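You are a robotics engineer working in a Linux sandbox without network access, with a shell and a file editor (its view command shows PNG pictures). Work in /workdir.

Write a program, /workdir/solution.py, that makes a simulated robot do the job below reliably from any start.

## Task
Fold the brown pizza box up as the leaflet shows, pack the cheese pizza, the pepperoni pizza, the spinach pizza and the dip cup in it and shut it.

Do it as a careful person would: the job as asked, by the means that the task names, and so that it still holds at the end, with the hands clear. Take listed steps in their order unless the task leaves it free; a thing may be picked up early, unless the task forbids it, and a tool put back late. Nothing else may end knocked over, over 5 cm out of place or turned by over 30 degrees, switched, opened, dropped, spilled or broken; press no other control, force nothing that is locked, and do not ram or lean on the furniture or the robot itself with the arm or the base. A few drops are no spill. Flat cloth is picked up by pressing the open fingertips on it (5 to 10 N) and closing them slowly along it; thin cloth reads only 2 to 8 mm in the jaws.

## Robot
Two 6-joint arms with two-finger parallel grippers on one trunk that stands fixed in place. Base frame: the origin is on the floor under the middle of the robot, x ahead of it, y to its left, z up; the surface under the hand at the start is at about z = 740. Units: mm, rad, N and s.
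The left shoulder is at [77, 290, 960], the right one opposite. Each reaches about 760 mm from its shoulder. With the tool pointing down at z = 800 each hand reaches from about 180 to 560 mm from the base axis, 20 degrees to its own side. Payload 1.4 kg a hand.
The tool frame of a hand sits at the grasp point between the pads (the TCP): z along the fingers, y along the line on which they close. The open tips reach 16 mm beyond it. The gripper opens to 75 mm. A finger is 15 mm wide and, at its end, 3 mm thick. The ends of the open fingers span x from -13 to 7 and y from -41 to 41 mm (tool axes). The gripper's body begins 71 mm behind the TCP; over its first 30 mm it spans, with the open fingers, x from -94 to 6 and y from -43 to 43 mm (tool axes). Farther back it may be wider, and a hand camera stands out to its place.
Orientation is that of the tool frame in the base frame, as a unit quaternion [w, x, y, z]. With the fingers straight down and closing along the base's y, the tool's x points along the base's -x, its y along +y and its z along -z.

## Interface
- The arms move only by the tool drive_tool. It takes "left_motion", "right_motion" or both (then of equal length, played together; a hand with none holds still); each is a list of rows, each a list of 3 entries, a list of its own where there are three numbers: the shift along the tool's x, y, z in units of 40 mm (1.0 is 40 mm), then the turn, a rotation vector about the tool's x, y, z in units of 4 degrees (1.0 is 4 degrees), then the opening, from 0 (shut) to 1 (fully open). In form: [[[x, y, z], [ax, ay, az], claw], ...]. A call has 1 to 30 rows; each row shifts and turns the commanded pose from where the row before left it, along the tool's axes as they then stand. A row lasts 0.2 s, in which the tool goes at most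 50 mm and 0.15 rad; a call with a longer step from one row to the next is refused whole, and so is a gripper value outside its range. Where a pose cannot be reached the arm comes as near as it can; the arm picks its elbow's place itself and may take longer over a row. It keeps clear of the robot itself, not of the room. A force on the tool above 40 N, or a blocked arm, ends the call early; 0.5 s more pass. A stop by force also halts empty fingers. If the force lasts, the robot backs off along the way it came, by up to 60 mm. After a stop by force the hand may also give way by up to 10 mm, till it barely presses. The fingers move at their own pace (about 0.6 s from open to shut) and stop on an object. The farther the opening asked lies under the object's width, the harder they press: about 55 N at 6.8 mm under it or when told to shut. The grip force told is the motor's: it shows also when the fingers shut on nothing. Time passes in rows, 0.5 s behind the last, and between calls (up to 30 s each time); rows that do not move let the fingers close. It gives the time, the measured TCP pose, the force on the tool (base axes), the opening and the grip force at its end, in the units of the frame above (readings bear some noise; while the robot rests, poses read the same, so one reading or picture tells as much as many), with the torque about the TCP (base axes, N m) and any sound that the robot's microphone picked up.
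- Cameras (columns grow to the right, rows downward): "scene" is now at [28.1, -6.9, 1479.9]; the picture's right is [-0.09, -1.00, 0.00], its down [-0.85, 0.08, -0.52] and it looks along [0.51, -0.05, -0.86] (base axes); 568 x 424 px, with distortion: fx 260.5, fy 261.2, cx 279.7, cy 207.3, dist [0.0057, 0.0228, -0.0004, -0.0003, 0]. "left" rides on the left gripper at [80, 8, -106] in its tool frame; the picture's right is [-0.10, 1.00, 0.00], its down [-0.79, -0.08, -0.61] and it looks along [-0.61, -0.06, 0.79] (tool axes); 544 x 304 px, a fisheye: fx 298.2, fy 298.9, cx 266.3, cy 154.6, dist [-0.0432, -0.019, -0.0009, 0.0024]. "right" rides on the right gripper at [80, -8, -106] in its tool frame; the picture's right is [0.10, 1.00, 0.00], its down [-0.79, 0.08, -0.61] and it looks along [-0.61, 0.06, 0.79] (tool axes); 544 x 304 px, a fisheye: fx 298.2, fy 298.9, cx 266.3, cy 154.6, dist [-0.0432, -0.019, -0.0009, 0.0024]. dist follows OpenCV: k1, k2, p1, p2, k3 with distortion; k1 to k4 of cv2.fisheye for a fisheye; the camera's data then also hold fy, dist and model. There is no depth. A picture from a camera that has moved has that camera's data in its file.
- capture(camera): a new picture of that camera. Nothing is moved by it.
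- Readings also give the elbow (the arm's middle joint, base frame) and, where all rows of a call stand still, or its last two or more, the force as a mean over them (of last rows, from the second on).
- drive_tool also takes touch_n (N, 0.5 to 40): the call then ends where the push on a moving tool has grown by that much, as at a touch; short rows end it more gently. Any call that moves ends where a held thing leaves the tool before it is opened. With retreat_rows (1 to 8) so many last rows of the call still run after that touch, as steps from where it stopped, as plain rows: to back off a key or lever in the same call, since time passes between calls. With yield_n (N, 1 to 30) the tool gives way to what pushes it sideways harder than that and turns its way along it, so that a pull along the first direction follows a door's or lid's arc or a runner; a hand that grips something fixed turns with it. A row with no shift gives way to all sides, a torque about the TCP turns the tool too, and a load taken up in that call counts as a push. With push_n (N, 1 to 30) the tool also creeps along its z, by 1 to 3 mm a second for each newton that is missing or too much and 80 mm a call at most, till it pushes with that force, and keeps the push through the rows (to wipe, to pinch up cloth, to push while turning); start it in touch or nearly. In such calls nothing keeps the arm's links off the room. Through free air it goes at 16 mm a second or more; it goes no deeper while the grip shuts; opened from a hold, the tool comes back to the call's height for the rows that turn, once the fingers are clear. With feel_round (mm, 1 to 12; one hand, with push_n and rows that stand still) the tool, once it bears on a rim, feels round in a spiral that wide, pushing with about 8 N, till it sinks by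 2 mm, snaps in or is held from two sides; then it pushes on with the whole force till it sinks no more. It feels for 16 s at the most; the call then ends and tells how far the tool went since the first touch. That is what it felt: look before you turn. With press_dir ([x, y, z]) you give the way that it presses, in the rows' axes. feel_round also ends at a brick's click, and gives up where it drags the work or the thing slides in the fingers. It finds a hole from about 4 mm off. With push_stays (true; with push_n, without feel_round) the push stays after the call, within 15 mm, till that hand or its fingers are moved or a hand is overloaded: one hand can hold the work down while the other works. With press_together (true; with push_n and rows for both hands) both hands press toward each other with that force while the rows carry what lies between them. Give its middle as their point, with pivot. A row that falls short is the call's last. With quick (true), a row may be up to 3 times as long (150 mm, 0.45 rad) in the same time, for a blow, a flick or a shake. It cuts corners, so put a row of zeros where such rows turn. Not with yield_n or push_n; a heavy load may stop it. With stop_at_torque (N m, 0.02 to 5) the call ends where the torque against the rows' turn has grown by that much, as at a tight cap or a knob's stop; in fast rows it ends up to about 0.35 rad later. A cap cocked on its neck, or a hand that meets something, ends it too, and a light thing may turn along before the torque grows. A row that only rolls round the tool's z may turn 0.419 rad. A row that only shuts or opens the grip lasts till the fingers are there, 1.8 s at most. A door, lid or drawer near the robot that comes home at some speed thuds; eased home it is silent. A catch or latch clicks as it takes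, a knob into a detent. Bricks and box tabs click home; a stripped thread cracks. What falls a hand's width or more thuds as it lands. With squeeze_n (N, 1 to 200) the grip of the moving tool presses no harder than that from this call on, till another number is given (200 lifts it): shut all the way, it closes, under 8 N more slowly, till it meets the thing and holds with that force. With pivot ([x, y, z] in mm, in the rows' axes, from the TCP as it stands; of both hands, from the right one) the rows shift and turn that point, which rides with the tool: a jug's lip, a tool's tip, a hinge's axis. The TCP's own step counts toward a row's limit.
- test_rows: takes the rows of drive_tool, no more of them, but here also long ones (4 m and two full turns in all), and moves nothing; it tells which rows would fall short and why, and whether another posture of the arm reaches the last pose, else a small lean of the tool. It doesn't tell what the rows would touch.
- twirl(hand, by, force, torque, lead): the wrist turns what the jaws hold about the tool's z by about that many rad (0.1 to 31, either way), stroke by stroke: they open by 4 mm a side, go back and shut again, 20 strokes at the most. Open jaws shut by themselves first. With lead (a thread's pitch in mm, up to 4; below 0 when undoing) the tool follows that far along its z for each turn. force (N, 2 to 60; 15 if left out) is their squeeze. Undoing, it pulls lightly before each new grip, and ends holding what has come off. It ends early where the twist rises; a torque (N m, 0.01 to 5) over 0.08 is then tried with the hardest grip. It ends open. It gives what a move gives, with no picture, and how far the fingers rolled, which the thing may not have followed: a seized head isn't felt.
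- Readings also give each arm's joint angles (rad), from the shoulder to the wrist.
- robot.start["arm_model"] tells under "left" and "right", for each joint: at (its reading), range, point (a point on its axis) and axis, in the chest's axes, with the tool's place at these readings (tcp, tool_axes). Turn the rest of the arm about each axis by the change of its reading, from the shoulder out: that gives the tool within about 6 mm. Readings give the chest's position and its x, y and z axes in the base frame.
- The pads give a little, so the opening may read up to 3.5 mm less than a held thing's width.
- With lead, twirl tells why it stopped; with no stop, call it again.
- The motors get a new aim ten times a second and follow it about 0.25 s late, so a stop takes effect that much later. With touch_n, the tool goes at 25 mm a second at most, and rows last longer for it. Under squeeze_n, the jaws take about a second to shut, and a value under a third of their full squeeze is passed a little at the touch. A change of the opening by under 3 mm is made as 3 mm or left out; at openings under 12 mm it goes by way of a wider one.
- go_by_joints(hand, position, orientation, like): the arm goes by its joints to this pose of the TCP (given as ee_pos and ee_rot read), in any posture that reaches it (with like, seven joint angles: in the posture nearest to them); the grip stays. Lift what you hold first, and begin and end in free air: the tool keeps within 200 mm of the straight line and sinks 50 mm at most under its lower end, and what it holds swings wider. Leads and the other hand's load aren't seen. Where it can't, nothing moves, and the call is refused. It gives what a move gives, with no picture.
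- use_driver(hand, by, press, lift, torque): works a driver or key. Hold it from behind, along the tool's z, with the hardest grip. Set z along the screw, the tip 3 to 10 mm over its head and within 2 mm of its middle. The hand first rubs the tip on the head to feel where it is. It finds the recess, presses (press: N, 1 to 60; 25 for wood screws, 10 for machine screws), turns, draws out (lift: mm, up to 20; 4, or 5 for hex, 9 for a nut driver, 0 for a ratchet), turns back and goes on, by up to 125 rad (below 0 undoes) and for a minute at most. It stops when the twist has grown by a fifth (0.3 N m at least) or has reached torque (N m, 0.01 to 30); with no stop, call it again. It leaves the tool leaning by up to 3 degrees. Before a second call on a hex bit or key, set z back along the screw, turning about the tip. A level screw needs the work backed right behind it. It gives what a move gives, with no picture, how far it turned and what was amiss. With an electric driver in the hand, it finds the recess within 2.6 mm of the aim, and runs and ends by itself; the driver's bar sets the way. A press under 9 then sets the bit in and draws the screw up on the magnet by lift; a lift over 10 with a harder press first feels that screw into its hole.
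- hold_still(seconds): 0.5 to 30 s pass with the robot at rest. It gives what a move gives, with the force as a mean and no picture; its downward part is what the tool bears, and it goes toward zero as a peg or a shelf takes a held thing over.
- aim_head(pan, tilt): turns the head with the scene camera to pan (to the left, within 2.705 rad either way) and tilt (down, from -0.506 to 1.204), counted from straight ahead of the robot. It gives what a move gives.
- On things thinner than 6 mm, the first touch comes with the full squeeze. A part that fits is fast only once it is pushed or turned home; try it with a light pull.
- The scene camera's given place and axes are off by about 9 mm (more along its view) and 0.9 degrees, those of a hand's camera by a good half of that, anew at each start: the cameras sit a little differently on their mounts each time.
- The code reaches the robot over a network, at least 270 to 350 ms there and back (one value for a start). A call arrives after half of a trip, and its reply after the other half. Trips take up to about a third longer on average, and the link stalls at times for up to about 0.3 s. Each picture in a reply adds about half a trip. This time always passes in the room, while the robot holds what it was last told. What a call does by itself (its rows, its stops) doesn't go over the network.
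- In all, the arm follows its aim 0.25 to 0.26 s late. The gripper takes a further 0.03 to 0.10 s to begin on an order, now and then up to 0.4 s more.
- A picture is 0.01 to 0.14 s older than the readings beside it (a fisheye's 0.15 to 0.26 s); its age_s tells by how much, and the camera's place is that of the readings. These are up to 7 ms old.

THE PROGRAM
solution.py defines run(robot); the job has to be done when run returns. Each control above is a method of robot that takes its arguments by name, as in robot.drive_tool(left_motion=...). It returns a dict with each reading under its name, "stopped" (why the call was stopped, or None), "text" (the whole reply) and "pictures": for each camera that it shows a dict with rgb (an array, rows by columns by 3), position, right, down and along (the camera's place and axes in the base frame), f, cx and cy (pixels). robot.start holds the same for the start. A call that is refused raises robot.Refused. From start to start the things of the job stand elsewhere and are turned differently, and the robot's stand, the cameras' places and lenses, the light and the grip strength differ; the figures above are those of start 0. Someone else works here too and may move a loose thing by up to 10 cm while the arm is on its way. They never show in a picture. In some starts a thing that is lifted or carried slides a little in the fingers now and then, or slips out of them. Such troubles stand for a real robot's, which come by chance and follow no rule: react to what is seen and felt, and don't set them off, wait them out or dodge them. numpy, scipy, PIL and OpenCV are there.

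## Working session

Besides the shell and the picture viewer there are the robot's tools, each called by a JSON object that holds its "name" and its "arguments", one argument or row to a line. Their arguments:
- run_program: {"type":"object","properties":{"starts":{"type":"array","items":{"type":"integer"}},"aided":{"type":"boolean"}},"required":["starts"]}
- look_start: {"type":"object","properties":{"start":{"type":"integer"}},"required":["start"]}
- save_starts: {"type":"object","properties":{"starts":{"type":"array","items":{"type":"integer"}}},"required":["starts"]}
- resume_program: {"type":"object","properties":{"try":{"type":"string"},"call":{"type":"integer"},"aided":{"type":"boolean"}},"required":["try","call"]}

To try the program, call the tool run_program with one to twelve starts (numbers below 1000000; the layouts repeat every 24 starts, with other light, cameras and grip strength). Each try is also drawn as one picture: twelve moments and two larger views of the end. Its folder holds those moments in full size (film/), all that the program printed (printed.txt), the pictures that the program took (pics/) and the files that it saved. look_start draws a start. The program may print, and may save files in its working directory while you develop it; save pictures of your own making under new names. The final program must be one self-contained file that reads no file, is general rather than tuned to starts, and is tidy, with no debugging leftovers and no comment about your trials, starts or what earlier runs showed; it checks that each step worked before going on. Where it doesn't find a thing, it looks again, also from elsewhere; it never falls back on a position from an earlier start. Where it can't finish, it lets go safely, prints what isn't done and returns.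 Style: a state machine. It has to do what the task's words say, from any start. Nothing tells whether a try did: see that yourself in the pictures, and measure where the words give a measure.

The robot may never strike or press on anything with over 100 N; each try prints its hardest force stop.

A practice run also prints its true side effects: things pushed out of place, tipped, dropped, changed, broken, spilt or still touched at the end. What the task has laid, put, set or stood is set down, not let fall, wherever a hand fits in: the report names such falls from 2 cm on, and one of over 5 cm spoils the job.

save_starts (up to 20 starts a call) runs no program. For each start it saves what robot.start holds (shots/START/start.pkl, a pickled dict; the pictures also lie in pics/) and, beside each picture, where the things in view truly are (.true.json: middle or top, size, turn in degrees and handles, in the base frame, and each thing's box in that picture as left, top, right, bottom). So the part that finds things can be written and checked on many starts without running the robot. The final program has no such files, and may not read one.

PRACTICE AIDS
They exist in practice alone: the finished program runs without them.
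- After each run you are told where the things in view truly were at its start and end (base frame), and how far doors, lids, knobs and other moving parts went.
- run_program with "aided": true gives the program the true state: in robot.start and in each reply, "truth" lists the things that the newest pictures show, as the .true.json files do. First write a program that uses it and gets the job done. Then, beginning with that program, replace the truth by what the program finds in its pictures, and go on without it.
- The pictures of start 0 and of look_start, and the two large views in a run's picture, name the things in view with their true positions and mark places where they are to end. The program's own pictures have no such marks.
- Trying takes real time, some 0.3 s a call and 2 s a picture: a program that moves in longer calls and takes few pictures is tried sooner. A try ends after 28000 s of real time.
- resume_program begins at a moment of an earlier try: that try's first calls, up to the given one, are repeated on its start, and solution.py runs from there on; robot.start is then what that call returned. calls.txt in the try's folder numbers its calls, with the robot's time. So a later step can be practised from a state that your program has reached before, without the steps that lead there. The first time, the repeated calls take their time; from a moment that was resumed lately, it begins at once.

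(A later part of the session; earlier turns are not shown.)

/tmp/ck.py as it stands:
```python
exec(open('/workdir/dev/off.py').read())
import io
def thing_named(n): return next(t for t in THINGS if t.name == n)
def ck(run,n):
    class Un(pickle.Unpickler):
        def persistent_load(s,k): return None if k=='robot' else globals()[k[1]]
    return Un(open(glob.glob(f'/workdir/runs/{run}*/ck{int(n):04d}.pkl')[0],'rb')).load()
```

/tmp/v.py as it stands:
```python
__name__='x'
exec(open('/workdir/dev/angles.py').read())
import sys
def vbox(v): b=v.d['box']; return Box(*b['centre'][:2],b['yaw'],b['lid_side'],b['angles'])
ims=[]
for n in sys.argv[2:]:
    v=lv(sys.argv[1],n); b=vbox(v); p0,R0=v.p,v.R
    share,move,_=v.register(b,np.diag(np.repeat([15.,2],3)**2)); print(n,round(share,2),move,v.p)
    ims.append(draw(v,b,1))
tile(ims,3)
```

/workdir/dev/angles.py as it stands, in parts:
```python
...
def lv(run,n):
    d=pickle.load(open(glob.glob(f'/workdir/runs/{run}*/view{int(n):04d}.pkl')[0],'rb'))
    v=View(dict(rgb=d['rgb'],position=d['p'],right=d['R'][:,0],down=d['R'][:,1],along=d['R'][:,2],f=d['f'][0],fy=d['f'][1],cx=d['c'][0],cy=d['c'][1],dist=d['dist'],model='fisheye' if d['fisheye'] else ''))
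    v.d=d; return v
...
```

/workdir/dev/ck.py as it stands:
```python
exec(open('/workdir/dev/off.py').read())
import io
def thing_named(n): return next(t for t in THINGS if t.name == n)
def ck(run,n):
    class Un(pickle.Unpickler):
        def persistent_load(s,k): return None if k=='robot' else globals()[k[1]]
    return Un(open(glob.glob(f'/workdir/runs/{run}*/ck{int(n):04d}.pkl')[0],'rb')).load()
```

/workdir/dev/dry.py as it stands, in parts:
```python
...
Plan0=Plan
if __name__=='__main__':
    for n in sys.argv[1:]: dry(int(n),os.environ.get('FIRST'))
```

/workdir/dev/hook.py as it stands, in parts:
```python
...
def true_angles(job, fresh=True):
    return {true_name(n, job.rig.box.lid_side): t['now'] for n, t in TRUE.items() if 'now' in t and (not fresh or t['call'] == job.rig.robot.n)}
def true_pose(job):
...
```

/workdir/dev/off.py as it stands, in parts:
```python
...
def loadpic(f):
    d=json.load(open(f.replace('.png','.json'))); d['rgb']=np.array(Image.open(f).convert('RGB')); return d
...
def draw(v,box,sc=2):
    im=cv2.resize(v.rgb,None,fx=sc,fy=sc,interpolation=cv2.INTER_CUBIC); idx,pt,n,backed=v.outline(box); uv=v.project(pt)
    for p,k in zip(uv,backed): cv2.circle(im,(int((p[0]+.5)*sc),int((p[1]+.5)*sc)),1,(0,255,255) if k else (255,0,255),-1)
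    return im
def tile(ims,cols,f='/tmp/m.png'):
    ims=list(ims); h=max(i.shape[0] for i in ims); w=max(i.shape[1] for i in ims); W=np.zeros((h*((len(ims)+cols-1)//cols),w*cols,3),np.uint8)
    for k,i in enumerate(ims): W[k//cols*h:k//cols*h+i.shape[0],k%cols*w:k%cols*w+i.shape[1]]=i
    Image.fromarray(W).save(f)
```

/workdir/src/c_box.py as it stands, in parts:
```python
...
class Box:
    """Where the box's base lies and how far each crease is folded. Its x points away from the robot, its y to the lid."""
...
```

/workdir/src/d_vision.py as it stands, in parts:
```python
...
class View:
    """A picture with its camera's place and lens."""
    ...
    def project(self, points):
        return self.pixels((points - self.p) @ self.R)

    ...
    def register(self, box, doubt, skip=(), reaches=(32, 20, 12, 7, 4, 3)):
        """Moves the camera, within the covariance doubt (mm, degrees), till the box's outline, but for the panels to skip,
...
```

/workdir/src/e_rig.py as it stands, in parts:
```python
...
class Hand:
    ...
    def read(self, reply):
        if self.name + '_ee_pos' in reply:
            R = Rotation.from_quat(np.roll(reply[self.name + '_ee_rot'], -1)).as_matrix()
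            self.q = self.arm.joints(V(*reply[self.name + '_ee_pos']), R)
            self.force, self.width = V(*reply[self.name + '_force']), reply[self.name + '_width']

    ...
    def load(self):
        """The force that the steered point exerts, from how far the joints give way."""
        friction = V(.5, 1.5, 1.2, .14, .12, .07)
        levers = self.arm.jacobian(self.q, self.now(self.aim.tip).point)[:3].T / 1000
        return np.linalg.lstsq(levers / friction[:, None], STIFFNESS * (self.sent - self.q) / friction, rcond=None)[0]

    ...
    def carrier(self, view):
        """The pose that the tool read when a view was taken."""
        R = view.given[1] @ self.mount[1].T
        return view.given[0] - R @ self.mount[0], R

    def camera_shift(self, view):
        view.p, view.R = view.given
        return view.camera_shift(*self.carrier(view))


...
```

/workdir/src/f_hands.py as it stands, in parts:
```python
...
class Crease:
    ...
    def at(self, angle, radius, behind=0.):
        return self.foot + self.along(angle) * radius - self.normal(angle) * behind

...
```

{"name": "run_program", "arguments": {
  "starts": [4,0,2,20,5,14],
  "aided": true
}}

```text
start 4: the program ran to its end; ended at 1018 s after 379 calls; force stops 0; side effects: none; picture: runs/072_start4/film.png
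truly, at the start (base frame, mm): brown pizza box middle [466.0, -72.0, 741.0], turned 5.0 degrees; cheese pizza middle [469.0, 381.0, 760.0], turned -53.0 degrees; brown pizza box inside top [466.0, -70.0, 743.0], turned 5.0 degrees; pepperoni pizza middle [594.0, -483.0, 760.0], turned 113.0 degrees; spinach pizza middle [548.0, 441.0, 760.0], turned 27.0 degrees; dip cup middle [498.0, -454.0, 762.0], turned 73.0 degrees; brown pizza box left front ear middle [362.0, -204.0, 741.0], turned to -0.0 degrees (shut 90.0, open 0.0); brown pizza box left side middle [351.0, -82.0, 741.0], turned to 0.0 degrees (shut 90.0, open 0.0); brown pizza box front wall middle [477.0, -192.0, 741.0], turned to -0.0 degrees (shut 90.0, open 0.0); brown pizza box wall top middle [479.0, -219.0, 741.0], turned to -0.0 degrees (shut 90.0, open 0.0); brown pizza box inner wall middle [482.0, -246.0, 741.0], turned to 0.0 degrees (shut 90.0, open 0.0); brown pizza box left back ear middle [340.0, 37.0, 741.0], turned to 0.0 degrees (shut 90.0, open 0.0); brown pizza box right front ear middle [592.0, -183.0, 741.0], turned to -0.0 degrees (shut 90.0, open 0.0); brown pizza box back wall middle [454.0, 49.0, 741.0], turned to -0.0 degrees (shut 90.0, open 0.0); brown pizza box right side middle [581.0, -61.0, 741.0], turned to 0.0 degrees (shut 90.0, open 0.0); brown pizza box lid flap middle [433.0, 274.0, 741.0], turned to 0.0 degrees (shut 90.0, open 0.0)
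truly, at the end (base frame, mm): brown pizza box middle [395.0, -95.0, 742.0], turned 2.0 degrees; cheese pizza middle [469.0, 381.0, 760.0], turned -53.0 degrees; brown pizza box inside top [395.0, -93.0, 743.0], turned 2.0 degrees; pepperoni pizza middle [594.0, -483.0, 760.0], turned 113.0 degrees; spinach pizza middle [548.0, 441.0, 760.0], turned 27.0 degrees; dip cup middle [498.0, -454.0, 762.0], turned 73.0 degrees; serving board middle [508.0, 411.0, 746.0], turned -53.0 degrees; serving board middle [546.0, -468.0, 746.0], turned 73.0 degrees; brown pizza box lid flap middle [383.0, 252.0, 742.0], turned to 0.0 degrees (shut 90.0, open 0.0); brown pizza box inner wall middle [399.0, -218.0, 799.0], turned to 52.1 degrees (shut 90.0, open 0.0); brown pizza box wall top middle [400.0, -229.0, 776.0], turned to 30.5 degrees (shut 90.0, open 0.0); brown pizza box left front ear middle [330.0, -193.0, 771.0], turned to 85.9 degrees (shut 90.0, open 0.0); brown pizza box front wall middle [399.0, -210.0, 757.0], turned to 40.2 degrees (shut 90.0, open 0.0); brown pizza box right front ear middle [466.0, -187.0, 771.0], turned to 87.1 degrees (shut 90.0, open 0.0)
truly, parts that move: brown pizza box left front ear turns from 90 (shut) to 0 (open) degrees: -0 at the start, -1.5 to 144.2 on the way, 85.9 at the end; brown pizza box left side turns from 90 (shut) to 0 (open) degrees: 0 at the start, 0 to 131.6 on the way, 77.1 at the end; brown pizza box front wall turns from 90 (shut) to 0 (open) degrees: -0 at the start, -0 to 96 on the way, 40.2 at the end; brown pizza box wall top turns from 90 (shut) to 0 (open) degrees: -0 at the start, -0 to 68.9 on the way, 30.5 at the end; brown pizza box inner wall turns from 90 (shut) to 0 (open) degrees: 0 at the start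, 0 to 111.9 on the way, 52.1 at the end; brown pizza box left back ear turns from 90 (shut) to 0 (open) degrees: 0 at the start, 0 to 0 on the way, 0 at the end; brown pizza box right front ear turns from 90 (shut) to 0 (open) degrees: -0 at the start, -4.9 to 146.2 on the way, 87.1 at the end; brown pizza box back wall turns from 90 (shut) to 0 (open) degrees: -0 at the start, -0 to -0 on the way, -0 at the end
#6 == calibrate t=10
#47 == shift t=76
#67 == shift t=122
#89 == side t=167
#122 got 83/81 -3/-1 2/-1
#122 == side t=261
#148 got 81/78 -10/0 0/0
#148 == ear t=344
#170 got 96/87
#170 == ear t=421
#192 fit hand 0.50 [392.6 -88.3   1. ] err [-2.4  1.7  0. ]
#192 got 91/86
#192 == front t=497
#223 got 55/54 44/35 0/10
#223 == tuck t=596
#235 goes on after stopped in row 8 (right hand): the held thing left the tool; the commanded pose is now the measured one
#249 got 40/42 56/30 29/52
#249 == tuck t=667
make_fold: the finger has slipped off the card
#273 got 43/42 58/31 24/52
#273 == tuck t=733
make_fold: the finger has slipped off the card
#298 got 43/42 58/31 9/52
#298 == tuck t=800
make_fold: the finger has slipped off the card
#323 got 38/40 58/30 27/52
#323 == tuck t=868
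make_fold: the finger has slipped off the card
#348 got 37/40 57/31 29/52
#348 == tuck t=934
make_fold: the finger has slipped off the card
#373 got 41/40 55/30 15/52
#373 == give_up t=1002
Not finished: the front wall is not folded, nothing is packed and the box is not shut
#379 == None t=1017

start 0: the program ran to its end; ended at 566 s after 227 calls; force stops 0; side effects: none; picture: runs/072_start0/film.png
truly, at the start (base frame, mm): brown pizza box middle [489.0, -39.0, 741.0], turned 17.0 degrees; cheese pizza middle [430.0, 383.0, 760.0], turned -99.0 degrees; brown pizza box inside top [489.0, -37.0, 743.0], turned 17.0 degrees; pepperoni pizza middle [512.0, -386.0, 760.0], turned 147.0 degrees; spinach pizza middle [528.0, 368.0, 760.0], turned -19.0 degrees; dip cup middle [416.0, -415.0, 762.0], turned 107.0 degrees; brown pizza box left lid wing middle [318.0, 160.0, 741.0], turned to 0.0 degrees (shut 90.0, open 0.0); brown pizza box left back ear middle [344.0, 43.0, 741.0], turned to 0.0 degrees (shut 90.0, open 0.0); brown pizza box lid middle [420.0, 187.0, 741.0], turned to 0.0 degrees (shut 90.0, open 0.0); brown pizza box back wall middle [454.0, 77.0, 741.0], turned to -0.0 degrees (shut 90.0, open 0.0); brown pizza box left side middle [378.0, -72.0, 741.0], turned to 0.0 degrees (shut 90.0, open 0.0); brown pizza box left front ear middle [414.0, -189.0, 741.0], turned to -0.0 degrees (shut 90.0, open 0.0); brown pizza box lid flap middle [388.0, 294.0, 741.0], turned to 0.0 degrees (shut 90.0, open 0.0); brown pizza box right lid wing middle [521.0, 221.0, 741.0], turned to 0.0 degrees (shut 90.0, open 0.0); brown pizza box right back ear middle [565.0, 110.0, 741.0], turned to 0.0 degrees (shut 90.0, open 0.0); brown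 pizza box front wall middle [524.0, -154.0, 741.0], turned to -0.0 degrees (shut 90.0, open 0.0)
truly, at the end (base frame, mm): brown pizza box middle [417.0, -109.0, 742.0], turned -1.0 degrees; cheese pizza middle [430.0, 383.0, 760.0], turned -99.0 degrees; brown pizza box inside top [417.0, -107.0, 743.0], turned -1.0 degrees; pepperoni pizza middle [512.0, -386.0, 760.0], turned 147.0 degrees; spinach pizza middle [528.0, 368.0, 760.0], turned -19.0 degrees; dip cup middle [416.0, -415.0, 762.0], turned 107.0 degrees; serving board middle [464.0, -400.0, 746.0], turned 107.0 degrees; serving board middle [479.0, 376.0, 746.0], turned -99.0 degrees; brown pizza box inner wall middle [414.0, -284.0, 742.0], turned to -0.0 degrees (shut 90.0, open 0.0); brown pizza box left front ear middle [319.0, -229.0, 765.0], turned to -1.2 degrees (shut 90.0, open 0.0); brown pizza box wall top middle [414.0, -257.0, 742.0], turned to -0.0 degrees (shut 90.0, open 0.0); brown pizza box lid flap middle [424.0, 239.0, 742.0], turned to 0.0 degrees (shut 90.0, open 0.0); brown pizza box front wall middle [415.0, -229.0, 742.0], turned to 0.0 degrees (shut 90.0, open 0.0); brown pizza box right front ear middle [487.0, -205.0, 774.0], turned to 85.8 degrees (shut 90.0, open 0.0)
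truly, parts that move: brown pizza box left lid wing turns from 90 (shut) to 0 (open) degrees: 0 at the start, 0 to 0.1 on the way, 0.1 at the end; brown pizza box left back ear turns from 90 (shut) to 0 (open) degrees: 0 at the start, -2.2 to 0 on the way, -1.2 at the end; brown pizza box lid turns from 90 (shut) to 0 (open) degrees: 0 at the start, 0 to 0 on the way, 0 at the end; brown pizza box back wall turns from 90 (shut) to 0 (open) degrees: -0 at the start, -0 to -0 on the way, -0 at the end; brown pizza box left side turns from 90 (shut) to 0 (open) degrees: 0 at the start, 0 to 135.5 on the way, 80.4 at the end; brown pizza box left front ear turns from 90 (shut) to 0 (open) degrees: -0 at the start, -2.2 to -0 on the way, -1.2 at the end; brown pizza box lid flap turns from 90 (shut) to 0 (open) degrees: 0 at the start, 0 to 0 on the way, 0 at the end; brown pizza box right lid wing turns from 90 (shut) to 0 (open) degrees: 0 at the start, 0 to 0.1 on the way, 0.1 at the end
#6 == calibrate t=12
#47 == shift t=85
#67 == shift t=130
#86 == shift t=172
#105 == side t=213
#136 got 82/81 3/-1 -2/-1
#136 == shift t=302
#156 == side t=345
#180 got 77/80 -35/-1 4/-1
#180 == ear t=426
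#202 got 85/86
#202 == ear t=501
#202 == make_room t=501
#202 == shift t=501
#221 == ear t=548
#221 == make_room t=548
#221 == give_up t=548
Not finished: the near front ear is not folded, nothing is packed and the box is not shut
#227 == None t=565

start 2: the program ran to its end; ended at 946 s after 315 calls; force stops 0; side effects: none; picture: runs/072_start2/film.png
truly, at the start (base frame, mm): brown pizza box middle [403.0, -132.0, 741.0], turned 5.0 degrees; cheese pizza middle [681.0, 343.0, 760.0], turned 105.0 degrees; brown pizza box inside top [403.0, -131.0, 743.0], turned 5.0 degrees; pepperoni pizza middle [583.0, -446.0, 760.0], turned 89.0 degrees; spinach pizza middle [584.0, 317.0, 760.0], turned -175.0 degrees; dip cup middle [507.0, -380.0, 762.0], turned 49.0 degrees; brown pizza box left side middle [288.0, -142.0, 741.0], turned to 0.0 degrees (shut 90.0, open 0.0); brown pizza box front wall middle [414.0, -253.0, 741.0], turned to -0.0 degrees (shut 90.0, open 0.0); brown pizza box left front ear middle [299.0, -264.0, 741.0], turned to -0.0 degrees (shut 90.0, open 0.0); brown pizza box wall top middle [416.0, -280.0, 741.0], turned to -0.0 degrees (shut 90.0, open 0.0); brown pizza box inner wall middle [419.0, -307.0, 741.0], turned to 0.0 degrees (shut 90.0, open 0.0); brown pizza box back wall middle [393.0, -12.0, 741.0], turned to -0.0 degrees (shut 90.0, open 0.0); brown pizza box left back ear middle [278.0, -23.0, 741.0], turned to 0.0 degrees (shut 90.0, open 0.0); brown pizza box right side middle [519.0, -122.0, 741.0], turned to 0.0 degrees (shut 90.0, open 0.0); brown pizza box right front ear middle [529.0, -244.0, 741.0], turned to -0.0 degrees (shut 90.0, open 0.0); brown pizza box right back ear middle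 [508.0, -2.0, 741.0], turned to 0.0 degrees (shut 90.0, open 0.0)
truly, at the end (base frame, mm): brown pizza box middle [399.0, -79.0, 742.0], turned 1.0 degrees; cheese pizza middle [681.0, 343.0, 760.0], turned 105.0 degrees; brown pizza box inside top [399.0, -78.0, 743.0], turned 1.0 degrees; pepperoni pizza middle [583.0, -446.0, 760.0], turned 89.0 degrees; spinach pizza middle [584.0, 317.0, 760.0], turned -175.0 degrees; dip cup middle [507.0, -380.0, 762.0], turned 49.0 degrees; serving board middle [545.0, -413.0, 746.0], turned 49.0 degrees; brown pizza box lid flap middle [396.0, 268.0, 742.0], turned to 0.0 degrees (shut 90.0, open 0.0); brown pizza box inner wall middle [401.0, -255.0, 741.0], turned to 0.0 degrees (shut 90.0, open 0.0); brown pizza box wall top middle [401.0, -228.0, 741.0], turned to -0.0 degrees (shut 90.0, open 0.0); brown pizza box front wall middle [401.0, -200.0, 742.0], turned to -0.0 degrees (shut 90.0, open 0.0); brown pizza box left front ear middle [327.0, -167.0, 774.0], turned to 103.0 degrees (shut 90.0, open 0.0); brown pizza box left lid wing middle [291.0, 159.0, 742.0], turned to 0.0 degrees (shut 90.0, open 0.0); serving board middle [632.0, 330.0, 746.0], turned 105.0 degrees; brown pizza box right front ear middle [470.0, -174.0, 773.0], turned to 85.1 degrees (shut 90.0, open 0.0)
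truly, parts that move: brown pizza box left side turns from 90 (shut) to 0 (open) degrees: 0 at the start, 0 to 135.7 on the way, 70.3 at the end; brown pizza box front wall turns from 90 (shut) to 0 (open) degrees: -0 at the start, -0 to -0 on the way, -0 at the end; brown pizza box left front ear turns from 90 (shut) to 0 (open) degrees: -0 at the start, -2.5 to 171.5 on the way, 103 at the end; brown pizza box wall top turns from 90 (shut) to 0 (open) degrees: -0 at the start, -0 to -0 on the way, -0 at the end; brown pizza box inner wall turns from 90 (shut) to 0 (open) degrees: 0 at the start, 0 to 0 on the way, 0 at the end; brown pizza box back wall turns from 90 (shut) to 0 (open) degrees: -0 at the start, -0 to -0 on the way, -0 at the end; brown pizza box left back ear turns from 90 (shut) to 0 (open) degrees: 0 at the start, -2.5 to 0 on the way, -1.1 at the end; brown pizza box right side turns from 90 (shut) to 0 (open) degrees: 0 at the start, 0 to 135.9 on the way, 73.9 at the end
#6 == calibrate t=10
#47 == shift t=81
#66 == shift t=127
#84 == shift t=169
#103 == side t=212
#130 got 85/81 -5/-1 -3/-1
#130 == side t=299
#158 got 81/81 0/-1 -2/-1
#158 == ear t=400
#179 got 86/85
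#179 == ear t=475
#201 got 0/83
#201 == ear t=550
#223 fit hand 0.70 [399.  -78.7   0.5] err [-1.   1.3 -0.5]
#223 got -1/102
#223 == ear t=627
#244 fit hand 0.69 [398.8 -78.6   0.4] err [-1.2  1.4 -0.6]
#244 got 0/102
#244 == ear t=702
#266 fit hand 0.69 [398.7 -78.4   0.5] err [-1.3  1.6 -0.5]
#266 got 0/103
#266 == ear t=779
#287 fit hand 0.69 [398.7 -78.3   0.5] err [-0.3  1.7 -0.5]
#287 got 0/103
#287 == ear t=854
#309 fit hand 0.69 [398.7 -78.3   0.4] err [-0.3  0.7 -0.6]
#309 got -1/103
#309 == give_up t=930
Not finished: the near front ear is not folded, nothing is packed and the box is not shut
#315 == None t=945

start 20: the program ran to its end; ended at 1122 s after 412 calls; force stops 4, the hardest at 44 N; side effects: none; picture: runs/072_start20/film.png
truly, at the start (base frame, mm): brown pizza box middle [391.0, 47.0, 741.0], turned -150.0 degrees; cheese pizza middle [578.0, 297.0, 760.0], turned -74.0 degrees; brown pizza box inside top [392.0, 46.0, 743.0], turned -150.0 degrees; pepperoni pizza middle [604.0, -421.0, 760.0], turned 154.0 degrees; spinach pizza middle [674.0, 325.0, 760.0], turned 6.0 degrees; dip cup middle [513.0, -462.0, 762.0], turned 114.0 degrees; brown pizza box right lid wing middle [418.0, -213.0, 741.0], turned to 0.0 degrees (shut 90.0, open 0.0); brown pizza box right back ear middle [350.0, -114.0, 741.0], turned to 0.0 degrees (shut 90.0, open 0.0); brown pizza box lid middle [508.0, -158.0, 741.0], turned to 0.0 degrees (shut 90.0, open 0.0); brown pizza box back wall middle [451.0, -58.0, 741.0], turned to -0.0 degrees (shut 90.0, open 0.0); brown pizza box right side middle [291.0, -10.0, 741.0], turned to 0.0 degrees (shut 90.0, open 0.0); brown pizza box lid flap middle [563.0, -255.0, 741.0], turned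 to 0.0 degrees (shut 90.0, open 0.0); brown pizza box left lid wing middle [602.0, -109.0, 741.0], turned to 0.0 degrees (shut 90.0, open 0.0); brown pizza box left back ear middle [551.0, 0.0, 741.0], turned to 0.0 degrees (shut 90.0, open 0.0); brown pizza box inner wall middle [305.0, 200.0, 741.0], turned to 0.0 degrees (shut 90.0, open 0.0); brown pizza box left front ear middle [431.0, 211.0, 741.0], turned to -0.0 degrees (shut 90.0, open 0.0)
truly, at the end (base frame, mm): brown pizza box middle [395.0, 58.0, 742.0], turned -175.0 degrees; cheese pizza middle [578.0, 297.0, 760.0], turned -74.0 degrees; brown pizza box inside top [395.0, 56.0, 743.0], turned -175.0 degrees; pepperoni pizza middle [604.0, -421.0, 760.0], turned 154.0 degrees; spinach pizza middle [674.0, 325.0, 760.0], turned 6.0 degrees; dip cup middle [513.0, -462.0, 762.0], turned 114.0 degrees; serving board middle [558.0, -442.0, 746.0], turned 114.0 degrees; brown pizza box lid flap middle [423.0, -288.0, 742.0], turned to 0.0 degrees (shut 90.0, open 0.0); brown pizza box wall top middle [383.0, 196.0, 769.0], turned to 37.2 degrees (shut 90.0, open 0.0); brown pizza box inner wall middle [385.0, 181.0, 789.0], turned to 66.3 degrees (shut 90.0, open 0.0); brown pizza box right lid wing middle [309.0, -190.0, 742.0], turned to 0.1 degrees (shut 90.0, open 0.0); brown pizza box front wall middle [385.0, 175.0, 754.0], turned to 30.7 degrees (shut 90.0, open 0.0); brown pizza box lid middle [414.0, -178.0, 741.0], turned to 0.0 degrees (shut 90.0, open 0.0); brown pizza box right front ear middle [320.0, 144.0, 771.0], turned to 91.3 degrees (shut 90.0, open 0.0)
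truly, parts that move: brown pizza box right lid wing turns from 90 (shut) to 0 (open) degrees: 0 at the start, 0 to 0.1 on the way, 0.1 at the end; brown pizza box right back ear turns from 90 (shut) to 0 (open) degrees: 0 at the start, 0 to 0 on the way, 0 at the end; brown pizza box lid turns from 90 (shut) to 0 (open) degrees: 0 at the start, 0 to 0 on the way, 0 at the end; brown pizza box back wall turns from 90 (shut) to 0 (open) degrees: -0 at the start, -0 to -0 on the way, -0 at the end; brown pizza box right side turns from 90 (shut) to 0 (open) degrees: 0 at the start, 0 to 132.6 on the way, 78.8 at the end; brown pizza box lid flap turns from 90 (shut) to 0 (open) degrees: 0 at the start, 0 to 0 on the way, 0 at the end; brown pizza box left lid wing turns from 90 (shut) to 0 (open) degrees: 0 at the start, 0 to 0.1 on the way, 0.1 at the end; brown pizza box left back ear turns from 90 (shut) to 0 (open) degrees: 0 at the start, -2.2 to 0 on the way, -1 at the end
#6 == calibrate t=10
#47 == shift t=83
#68 == shift t=131
#88 == side t=176
#119 got 82/81 -1/-1 -2/-1
#119 == side t=268
make_fold: the finger has slipped off the card
#146 got 8/2 2/0 -1/0
#146 == side t=352
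#176 got 76/79 -1/0 4/0
#176 == ear t=453
#199 got 88/86
#199 == ear t=532
#222 got 93/83
#222 == front t=609
#255 got 67/61 29/34 0/2
#255 == tuck t=709
make_fold: a move ended early: stopped in row 8 (left hand): the force on the tool passed its limit at 42 N (the readings are from after the stop); the commanded pose is now the measured one
#279 got 66/61 28/34 2/2
#279 == tuck t=771
make_fold: a move ended early: stopped in row 3 (left hand): the force on the tool passed its limit at 42 N (the readings are from after the stop); the commanded pose is now the measured one
#304 got 66/61 32/37 3/6
#304 == tuck t=834
#332 got 61/61 71/37 29/66
#332 == tuck t=909
make_fold: a move ended early: stopped in row 7 (left hand): the force on the tool passed its limit at 44 N (the readings are from after the stop); the commanded pose is now the measured one
#355 got 62/61 64/33 29/66
#355 == tuck t=968
#382 got 24/27 67/36 38/65
#382 == tuck t=1040
make_fold: a move ended early: stopped in row 6 (left hand): the force on the tool passed its limit at 42 N (the readings are from after the stop); the commanded pose is now the measured one
#406 got 28/31 61/37 39/66
#406 == give_up t=1105
Not finished: the front wall is not folded, nothing is packed and the box is not shut
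#412 == None t=1122

start 5: the program ran to its end; ended at 846 s after 308 calls; force stops 0; side effects: none; picture: runs/072_start5/film.png
truly, at the start (base frame, mm): brown pizza box middle [475.0, -179.0, 741.0], turned -4.0 degrees; cheese pizza middle [622.0, 470.0, 760.0], turned -140.0 degrees; brown pizza box inside top [475.0, -178.0, 743.0], turned -4.0 degrees; pepperoni pizza middle [465.0, -477.0, 760.0], turned -20.0 degrees; spinach pizza middle [686.0, 393.0, 760.0], turned -60.0 degrees; dip cup middle [552.0, -427.0, 762.0], turned -60.0 degrees; brown pizza box left front ear middle [350.0, -293.0, 741.0], turned to -0.0 degrees (shut 90.0, open 0.0); brown pizza box left side middle [359.0, -170.0, 741.0], turned to 0.0 degrees (shut 90.0, open 0.0); brown pizza box left lid wing middle [388.0, 68.0, 741.0], turned to 0.0 degrees (shut 90.0, open 0.0); brown pizza box left back ear middle [369.0, -51.0, 741.0], turned to 0.0 degrees (shut 90.0, open 0.0); brown pizza box front wall middle [465.0, -300.0, 741.0], turned to -0.0 degrees (shut 90.0, open 0.0); brown pizza box wall top middle [463.0, -327.0, 741.0], turned to -0.0 degrees (shut 90.0, open 0.0); brown pizza box inner wall middle [461.0, -354.0, 741.0], turned to 0.0 degrees (shut 90.0, open 0.0); brown pizza box lid middle [493.0, 56.0, 741.0], turned to 0.0 degrees (shut 90.0, open 0.0); brown pizza box back wall middle [484.0, -59.0, 741.0], turned to -0.0 degrees (shut 90.0, open 0.0); brown pizza box lid flap middle [502.0, 167.0, 741.0], turned to 0.0 degrees (shut 90.0, open 0.0)
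truly, at the end (base frame, mm): brown pizza box middle [413.0, -97.0, 742.0], turned -1.0 degrees; cheese pizza middle [622.0, 470.0, 760.0], turned -140.0 degrees; brown pizza box inside top [413.0, -95.0, 743.0], turned -1.0 degrees; pepperoni pizza middle [465.0, -477.0, 760.0], turned -20.0 degrees; spinach pizza middle [686.0, 393.0, 760.0], turned -60.0 degrees; dip cup middle [552.0, -427.0, 762.0], turned -60.0 degrees; serving board middle [509.0, -452.0, 746.0], turned -60.0 degrees; brown pizza box inner wall middle [409.0, -272.0, 742.0], turned to -0.0 degrees (shut 90.0, open 0.0); brown pizza box left front ear middle [315.0, -217.0, 765.0], turned to -0.6 degrees (shut 90.0, open 0.0); brown pizza box wall top middle [410.0, -245.0, 742.0], turned to -0.0 degrees (shut 90.0, open 0.0); brown pizza box lid flap middle [421.0, 251.0, 742.0], turned to 0.0 degrees (shut 90.0, open 0.0); brown pizza box front wall middle [410.0, -217.0, 742.0], turned to 0.0 degrees (shut 90.0, open 0.0); serving board middle [654.0, 431.0, 746.0], turned -140.0 degrees; brown pizza box right front ear middle [506.0, -221.0, 765.0], turned to -1.1 degrees (shut 90.0, open 0.0)
truly, parts that move: brown pizza box left front ear turns from 90 (shut) to 0 (open) degrees: -0 at the start, -7.1 to -0 on the way, -0.6 at the end; brown pizza box left side turns from 90 (shut) to 0 (open) degrees: 0 at the start, 0 to 138 on the way, 82 at the end; brown pizza box left lid wing turns from 90 (shut) to 0 (open) degrees: 0 at the start, 0 to 0 on the way, 0 at the end; brown pizza box left back ear turns from 90 (shut) to 0 (open) degrees: 0 at the start, -7.1 to 0 on the way, -0.6 at the end; brown pizza box front wall turns from 90 (shut) to 0 (open) degrees: -0 at the start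, -0 to -0 on the way, 0 at the end; brown pizza box wall top turns from 90 (shut) to 0 (open) degrees: -0 at the start, -0 to -0 on the way, -0 at the end; brown pizza box inner wall turns from 90 (shut) to 0 (open) degrees: 0 at the start, 0 to 0 on the way, -0 at the end; brown pizza box lid turns from 90 (shut) to 0 (open) degrees: 0 at the start, 0 to 0 on the way, 0 at the end
#6 == calibrate t=12
#25 fit hand 0.59 [ 470.9 -187.1   -4.7] err [-4.1 -8.1 -0.7]
#25 fit hand 0.56 [ 470.9 -187.1   -4.7] err [-4.1 -8.1 -0.7]
#25 fit hand 0.55 [ 470.9 -187.1   -4.7] err [-4.1 -8.1 -0.7]
#25 fit hand 0.55 [ 470.9 -187.1   -4.7] err [-4.1 -8.1 -0.7]
#25 fit hand 0.59 [ 470.9 -187.1   -4.7] err [-4.1 -8.1 -0.7]
calibrate: the left camera does not find the blank
#31 == survey t=58
#35 == calibrate t=62
#54 fit hand 0.56 [ 471.2 -186.8   -4.6] err [-3.8 -7.8 -0.6]
#54 fit hand 0.54 [ 471.2 -186.8   -4.6] err [-3.8 -7.8 -0.6]
#54 fit hand 0.54 [ 471.2 -186.8   -4.6] err [-3.8 -7.8 -0.6]
#54 fit hand 0.55 [ 471.2 -186.8   -4.6] err [-3.8 -7.8 -0.6]
#54 fit hand 0.54 [ 471.2 -186.8   -4.6] err [-3.8 -7.8 -0.6]
calibrate: the left camera does not find the blank
#60 == survey t=108
#64 == calibrate t=111
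#105 == shift t=188
#128 == side t=240
#159 got 84/80 -3/-1 1/-1
#159 == side t=331
#184 got 18/82 10/-1 11/-1
#184 == side t=427
make_fold: the finger has slipped off the card
#207 got 16/82 10/-1 11/-1
#207 == side t=508
make_fold: the finger has slipped off the card
#231 got 17/82 12/-1 10/-1
#231 == side t=589
make_fold: the finger has slipped off the card
#255 got 12/82 10/-1 7/-1
#255 == side t=670
make_fold: the finger has slipped off the card
#278 got 25/82 10/-1 14/-1
#278 == side t=750
make_fold: the finger has slipped off the card
#302 got 18/82 10/-1 10/-1
#302 == give_up t=830
Not finished: the near side is not folded, nothing is packed and the box is not shut
#308 == None t=846

start 14: the program ran to its end; ended at 742 s after 273 calls; force stops 0; side effects: none; picture: runs/072_start14/film.png
truly, at the start (base frame, mm): brown pizza box middle [489.0, 6.0, 741.0], turned 20.0 degrees; cheese pizza middle [615.0, 368.0, 760.0], turned -171.0 degrees; brown pizza box inside top [488.0, 7.0, 743.0], turned 20.0 degrees; pepperoni pizza middle [544.0, -515.0, 760.0], turned 111.0 degrees; spinach pizza middle [631.0, 269.0, 760.0], turned -91.0 degrees; dip cup middle [449.0, -483.0, 762.0], turned 71.0 degrees; brown pizza box left front ear middle [423.0, -149.0, 741.0], turned to -0.0 degrees (shut 90.0, open 0.0); brown pizza box left side middle [380.0, -34.0, 741.0], turned to 0.0 degrees (shut 90.0, open 0.0); brown pizza box lid flap middle [370.0, 332.0, 741.0], turned to 0.0 degrees (shut 90.0, open 0.0); brown pizza box left back ear middle [339.0, 79.0, 741.0], turned to 0.0 degrees (shut 90.0, open 0.0); brown pizza box front wall middle [530.0, -108.0, 741.0], turned to -0.0 degrees (shut 90.0, open 0.0); brown pizza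 box wall top middle [540.0, -133.0, 741.0], turned to -0.0 degrees (shut 90.0, open 0.0); brown pizza box inner wall middle [549.0, -159.0, 741.0], turned to 0.0 degrees (shut 90.0, open 0.0); brown pizza box left lid wing middle [307.0, 194.0, 741.0], turned to 0.0 degrees (shut 90.0, open 0.0); brown pizza box lid middle [408.0, 228.0, 741.0], turned to 0.0 degrees (shut 90.0, open 0.0); brown pizza box right lid wing middle [506.0, 267.0, 741.0], turned to 0.0 degrees (shut 90.0, open 0.0)
truly, at the end (base frame, mm): brown pizza box middle [396.0, -84.0, 742.0], turned 2.0 degrees; cheese pizza middle [615.0, 368.0, 760.0], turned -171.0 degrees; brown pizza box inside top [396.0, -83.0, 743.0], turned 2.0 degrees; pepperoni pizza middle [544.0, -515.0, 760.0], turned 111.0 degrees; spinach pizza middle [631.0, 269.0, 760.0], turned -91.0 degrees; dip cup middle [449.0, -483.0, 762.0], turned 71.0 degrees; serving board middle [496.0, -499.0, 746.0], turned 71.0 degrees; brown pizza box lid flap middle [385.0, 263.0, 742.0], turned to 0.0 degrees (shut 90.0, open 0.0); brown pizza box inner wall middle [402.0, -259.0, 742.0], turned to 0.0 degrees (shut 90.0, open 0.0); brown pizza box left front ear middle [295.0, -210.0, 762.0], turned to 0.0 degrees (shut 90.0, open 0.0); brown pizza box wall top middle [401.0, -233.0, 742.0], turned to -0.0 degrees (shut 90.0, open 0.0); brown pizza box front wall middle [400.0, -205.0, 742.0], turned to 0.0 degrees (shut 90.0, open 0.0); brown pizza box right front ear middle [496.0, -204.0, 765.0], turned to -0.9 degrees (shut 90.0, open 0.0); serving board middle [623.0, 318.0, 746.0], turned -171.0 degrees
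truly, parts that move: brown pizza box left front ear turns from 90 (shut) to 0 (open) degrees: -0 at the start, -0 to -0 on the way, 0 at the end; brown pizza box left side turns from 90 (shut) to 0 (open) degrees: 0 at the start, 0 to 98.4 on the way, 57.4 at the end; brown pizza box lid flap turns from 90 (shut) to 0 (open) degrees: 0 at the start, 0 to 0 on the way, 0 at the end; brown pizza box left back ear turns from 90 (shut) to 0 (open) degrees: 0 at the start, 0 to 0 on the way, 0 at the end; brown pizza box front wall turns from 90 (shut) to 0 (open) degrees: -0 at the start, -0 to -0 on the way, 0 at the end; brown pizza box wall top turns from 90 (shut) to 0 (open) degrees: -0 at the start, -0 to -0 on the way, -0 at the end; brown pizza box inner wall turns from 90 (shut) to 0 (open) degrees: 0 at the start, 0 to 0 on the way, 0 at the end; brown pizza box left lid wing turns from 90 (shut) to 0 (open) degrees: 0 at the start, 0 to 0.1 on the way, 0.1 at the end
#6 == calibrate t=10
#47 == shift t=74
#69 == shift t=124
#89 == side t=167
#120 got 81/81 -2/-1 1/-1
#120 == side t=255
#145 got 57/56 1/0 -1/0
#145 == side t=336
#169 got 57/57 2/0 0/0
#169 == side t=414
#194 got 57/57 2/0 0/0
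#194 == side t=493
#220 got 57/57 2/0 -1/0
#220 == side t=574
#243 got 58/57 1/0 3/0
#243 == side t=650
#267 got 57/57 1/0 4/0
#267 == give_up t=727
Not finished: the near side is not folded, nothing is packed and the box is not shut
#273 == None t=742
```

```bash
cd /workdir; cat > dev/d.sh <<'E'
#!/bin/bash
# d.sh run from to [grep -v pattern]
awk -F'[# ]' -v a=$2 -v b=$3 '$2>=a && $2<=b' /workdir/runs/$1*/detail.txt | grep -v "${4:-^xx}" | sed 's/\[ */[/g; s/  */ /g; s/\. /  /g; s/\.\]/]/g; s/  */ /g' | cut -c1-${W:-170}
E
chmod +x dev/d.sh; python3 /tmp/v.py 072_start5 10 13 16 19 22 25; cat > /tmp/c.py <<'E'
exec(open('/workdir/dev/ck.py').read())
job,state,T=ck('072_start5',105)
for h in job.rig.hands:
    print(h.name,'errors',h.errors,'shift',h.shift)
E
python3 /tmp/c.py; dev/d.sh 072_start5 0 105 look_from | head -40
```

```text
10 0.94 [ 7.5 -0.3 -0.7  1.2  2.   0.8] [542.1  34.  942.8]
13 0.91 [ 3.2 -0.3 -2.8  1.6  2.1  0.2] [553.2  47.4 899. ]
16 0.91 [ 3.3 -0.1 -2.8  1.6  2.1  0.3] [553.2  47.8 899. ]
19 0.91 [ 3.3 -0.2 -2.6  1.6  2.   0.3] [553.2  47.9 899.3]
22 0.91 [ 3.5  0.  -2.6  1.6  2.1  0.3] [553.4  48.1 899.5]
25 0.91 [ 3.3  0.1 -2.6  1.6  2.   0.3] [553.2  48.2 899.7]
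left errors [ 0.3 -0.1  1.   1.7 -0.2 -0.7  3.4 -2.4 -1.4 -0.5 -0.4  0.2] shift [ 1.5  2.4 -4.1]
right errors [-0.2 -0.1 -0.3  1.  -0.1  1.9 -1.1  0.5 -2.   0.2 -0.  -0.2] shift [-2.7 -5.3  9.4]
#6 fit scene 0.97 [474.5 -186.9 -4.5] err [-0.5 -7.9 -0.5]
#6 == calibrate t=12
#25 fit hand 0.94 [470.9 -187.1 -4.7] err [-4.1 -8.1 -0.7]
#25 fit hand 0.59 [470.9 -187.1 -4.7] err [-4.1 -8.1 -0.7]
#25 fit hand 0.56 [470.9 -187.1 -4.7] err [-4.1 -8.1 -0.7]
#25 fit hand 0.55 [470.9 -187.1 -4.7] err [-4.1 -8.1 -0.7]
#25 fit hand 0.55 [470.9 -187.1 -4.7] err [-4.1 -8.1 -0.7]
#25 fit hand 0.59 [470.9 -187.1 -4.7] err [-4.1 -8.1 -0.7]
#26 withdraw l aim [31.1 150.3 122.7] off [2.5 -0.1 -0.8] f [0 0 0] load [-5.2 2.9 5.6] F [4.1 -3.1 -2 ] w 75.0 
#29 withdraw r aim [-140.1 -375.4 235 ] off [1.1 -0.4 0.2] f [0 0 0] load [-0.4 -0 -0.7] F [-4.6 2.6 -2.3] w 75.0 
#31 == survey t=58
#35 fit scene 0.96 [474.7 -186.9 -4.5] err [-0.3 -7.9 -0.5]
#35 == calibrate t=62
#54 fit hand 0.94 [471.2 -186.8 -4.6] err [-3.8 -7.8 -0.6]
#54 fit hand 0.56 [471.2 -186.8 -4.6] err [-3.8 -7.8 -0.6]
#54 fit hand 0.54 [471.2 -186.8 -4.6] err [-3.8 -7.8 -0.6]
#54 fit hand 0.54 [471.2 -186.8 -4.6] err [-3.8 -7.8 -0.6]
#54 fit hand 0.55 [471.2 -186.8 -4.6] err [-3.8 -7.8 -0.6]
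#54 fit hand 0.54 [471.2 -186.8 -4.6] err [-3.8 -7.8 -0.6]
#55 withdraw l aim [31 150.4 123 ] off [2.3 0.6 -1.7] f [0 0 0] load [-5.9 3.1 6.1] F [5.8 -3.6 -1.2] w 75.0 
#58 withdraw r aim [-141.4 -375.2 234.7] off [1.5 -0.4 -0.7] f [0 0 0] load [-0.6 0.1 0.1] F [-4.8 3.5 -2.5] w 75.0 
#60 == survey t=108
#64 fit scene 0.97 [474.4 -187.1 -4.5] err [-0.6 -8.1 -0.5]
#64 == calibrate t=111
#83 fit hand 0.98 [473.2 -183.6 -4.4] err [-1.8 -4.6 -0.4]
#83 fit hand 0.93 [469.6 -181.7 -4.6] err [-5.4 -2.7 -0.6]
#83 fit hand 0.93 [469.4 -181.8 -4.6] err [-5.6 -2.8 -0.6]
#83 fit hand 0.91 [469.4 -181.8 -4.6] err [-5.6 -2.8 -0.6]
#83 fit hand 0.92 [469.4 -181.8 -4.6] err [-5.6 -2.8 -0.6]
#83 fit hand 0.92 [469.4 -181.9 -4.6] err [-5.6 -2.9 -0.6]
#102 fit hand 0.91 [471.8 -180.9 -4.4] err [-3.2 -1.9 -0.4]
#102 fit hand 0.93 [471.9 -180.9 -4.4] err [-3.1 -1.9 -0.4]
#102 fit hand 0.96 [471.5 -181 -4.4] err [-3.5 -2 -0.4]
#102 fit hand 0.97 [471.4 -181 -4.4] err [-3.6 -2 -0.4]
#102 fit hand 0.70 [471.4 -181 -4.4] err [-3.6 -2 -0.4]
#102 fit hand 0.71 [471.4 -181 -4.4] err [-3.6 -2 -0.4]
#104 moved px 0.07083006762413564
#105 whereabouts [0 -4] 0.0
#105 fit scene 0.96 [471.6 -181 -4.4] err [-3.4 -2 -0.4]
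#105 place [395 -84 740] 0 461 326.0 772.0 {'chee': [618.0, 462.0, 752.0], 'pepp': [462.0, -472.0, 752.0], 'spin': [680.0, 390.0, 752.0], 'dip ': [546.0, -424.0, 752.0]}
```

View /tmp/m.png

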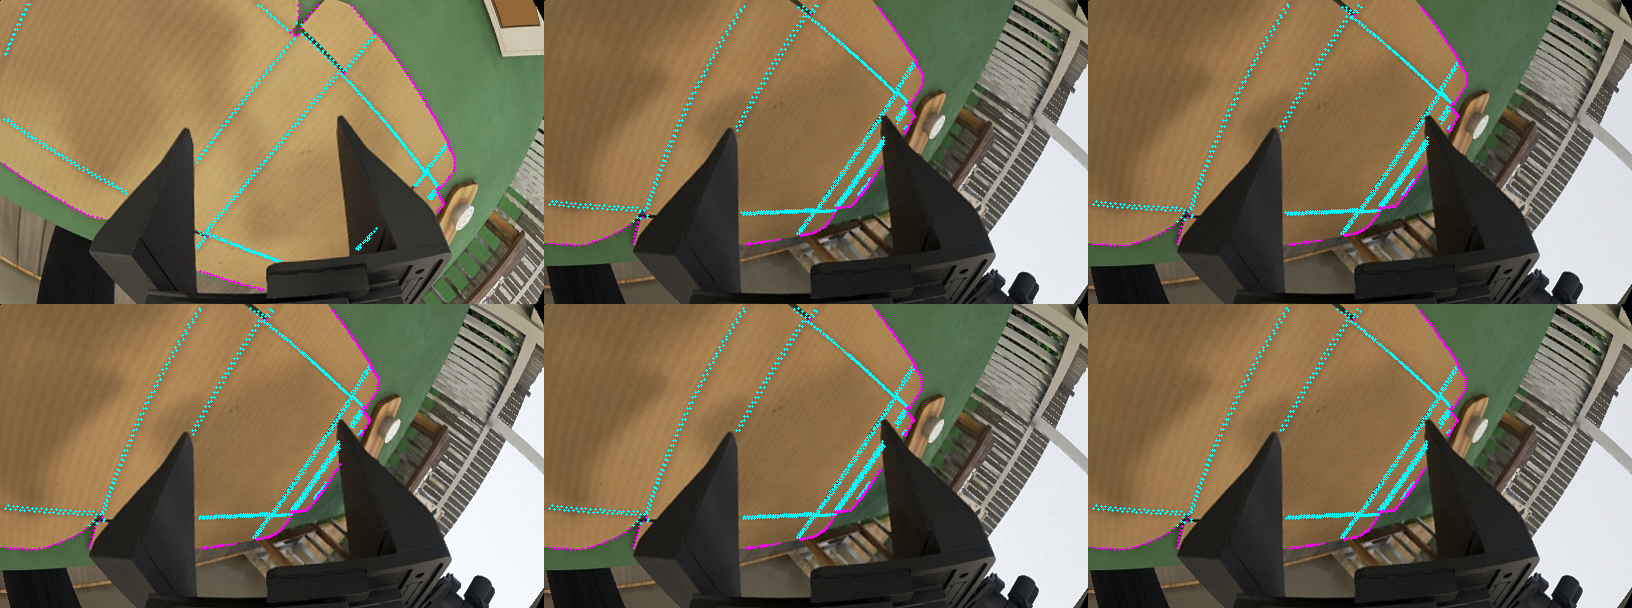

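```bash
cd /workdir; cat > /tmp/c.py <<'E'
exec(open('/workdir/dev/ck.py').read())
job,state,T=ck('072_start5',105)
for h in job.rig.hands:
    print(h.name,[None if (s:=View(loadpic(f)).camera_shift(*(lambda v:(setattr(v,'given',(v.p,v.R)),h.carrier(v))[1])(View(loadpic(f))))) is None else s.round(1).tolist() for f in sorted(glob.glob(f'/workdir/runs/072_start5/pics/*_{h.name}.png'))[:19]])
E
python3 /tmp/c.py; cat > dev/lv.py <<'E'
exec(open('/workdir/dev/ck.py').read())
import sys
def lv(run,n):
    d=pickle.load(open(glob.glob(f'/workdir/runs/{run}*/view{int(n):04d}.pkl')[0],'rb'))
    v=View(dict(rgb=d['rgb'],position=d['p'],right=d['R'][:,0],down=d['R'][:,1],along=d['R'][:,2],f=d['f'][0],fy=d['f'][1],cx=d['c'][0],cy=d['c'][1],dist=d['dist'],model='fisheye' if d['fisheye'] else ''))
    v.d=d; return v
def vbox(v,true=False):
    b=v.d['box']; a=dict(b['angles'])
    if true: a.update({k:x for k,x in v.d['true'].items() if k in a})
    return Box(*b['centre'][:2],b['yaw'],b['lid_side'],a)
def crop(v,im,box,sc):
    u,w=(v.project(box.at(0,40))*sc).astype(int); return im[max(w-152,0):w+152,max(u-272,0):u+272]
if __name__=='__main__':
    ims=[]
    for a in sys.argv[1:]:
        run,n=a.split(':'); v=lv(run,n); b=vbox(v,True); share,move,_=v.register(b,np.diag(np.repeat([6.,1],3)**2)); print(a,round(share,2),move)
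        ims.append(draw(v,b,1) if v.fisheye else crop(v,draw(v,b,3),b,3))
    tile(ims,3)
E
python3 dev/lv.py 072_start5:184 072_start2:201 072_start0:180 072_start5:181 072_start2:198 072_start0:177 072_start4:192 072_start4:223 072_start4:249
```

```text
left [[1.5, 2.5, -4.1], [1.6, 2.4, -4.2], [-13.6, -6.3, 17.7], [-13.7, -6.3, 17.6], [-13.9, -6.3, 17.6], [-13.8, -6.3, 17.6], [-13.9, -6.3, 17.5], [1.6, 2.4, -4.2], None, [-13.4, -6.3, 17.7], [-13.5, -6.3, 17.7], [-13.5, -6.3, 17.6], [-14.0, -6.3, 17.7], [1.5, 2.5, -4.3], [1.6, 2.4, -4.1], [1.5, 2.4, -4.1], [1.5, 2.4, -4.1], [1.5, 2.4, -4.0], [1.5, 2.4, -4.0]]
right [[-2.7, -5.3, 9.5], None, None, [-2.6, -5.3, 9.3], [-2.7, -5.3, 9.4], [-2.7, -5.3, 9.4], [-2.6, -5.3, 9.4], [-2.7, -5.4, 9.5], [-2.7, -5.4, 9.7], [-2.7, -5.4, 9.6], [-2.6, -5.4, 9.5], [-2.7, -5.3, 9.5], [-2.7, -5.4, 9.4], [-2.6, -5.4, 9.6]]
072_start5:184 0.83 [-0.9 -3.4  1.5 -0.5 -0.3 -0. ]
072_start2:201 0.97 [ 4.  -1.   0.  -0.3  0.2 -0.3]
072_start0:180 0.95 [ 5.5 -1.   1.7  0.1 -0.7 -0.2]
072_start5:181 0.96 [-1.4  1.3 -1.4  0.  -0.2  0.1]
072_start2:198 0.98 [-0.3 -1.1 -0.9 -0.  -0.1  0.1]
072_start0:177 0.98 [-1.6 -0.4 -0.8  0.  -0.1  0. ]
072_start4:192 0.98 [ 1.2  0.3  0.1 -0.  -0.4 -0.3]
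072_start4:223 0.76 [-2.2  3.3  0.6  0.  -0.3  0.1]
072_start4:249 0.81 [ 1.8 -0.8  0.2 -0.1  0.1  0.3]
```

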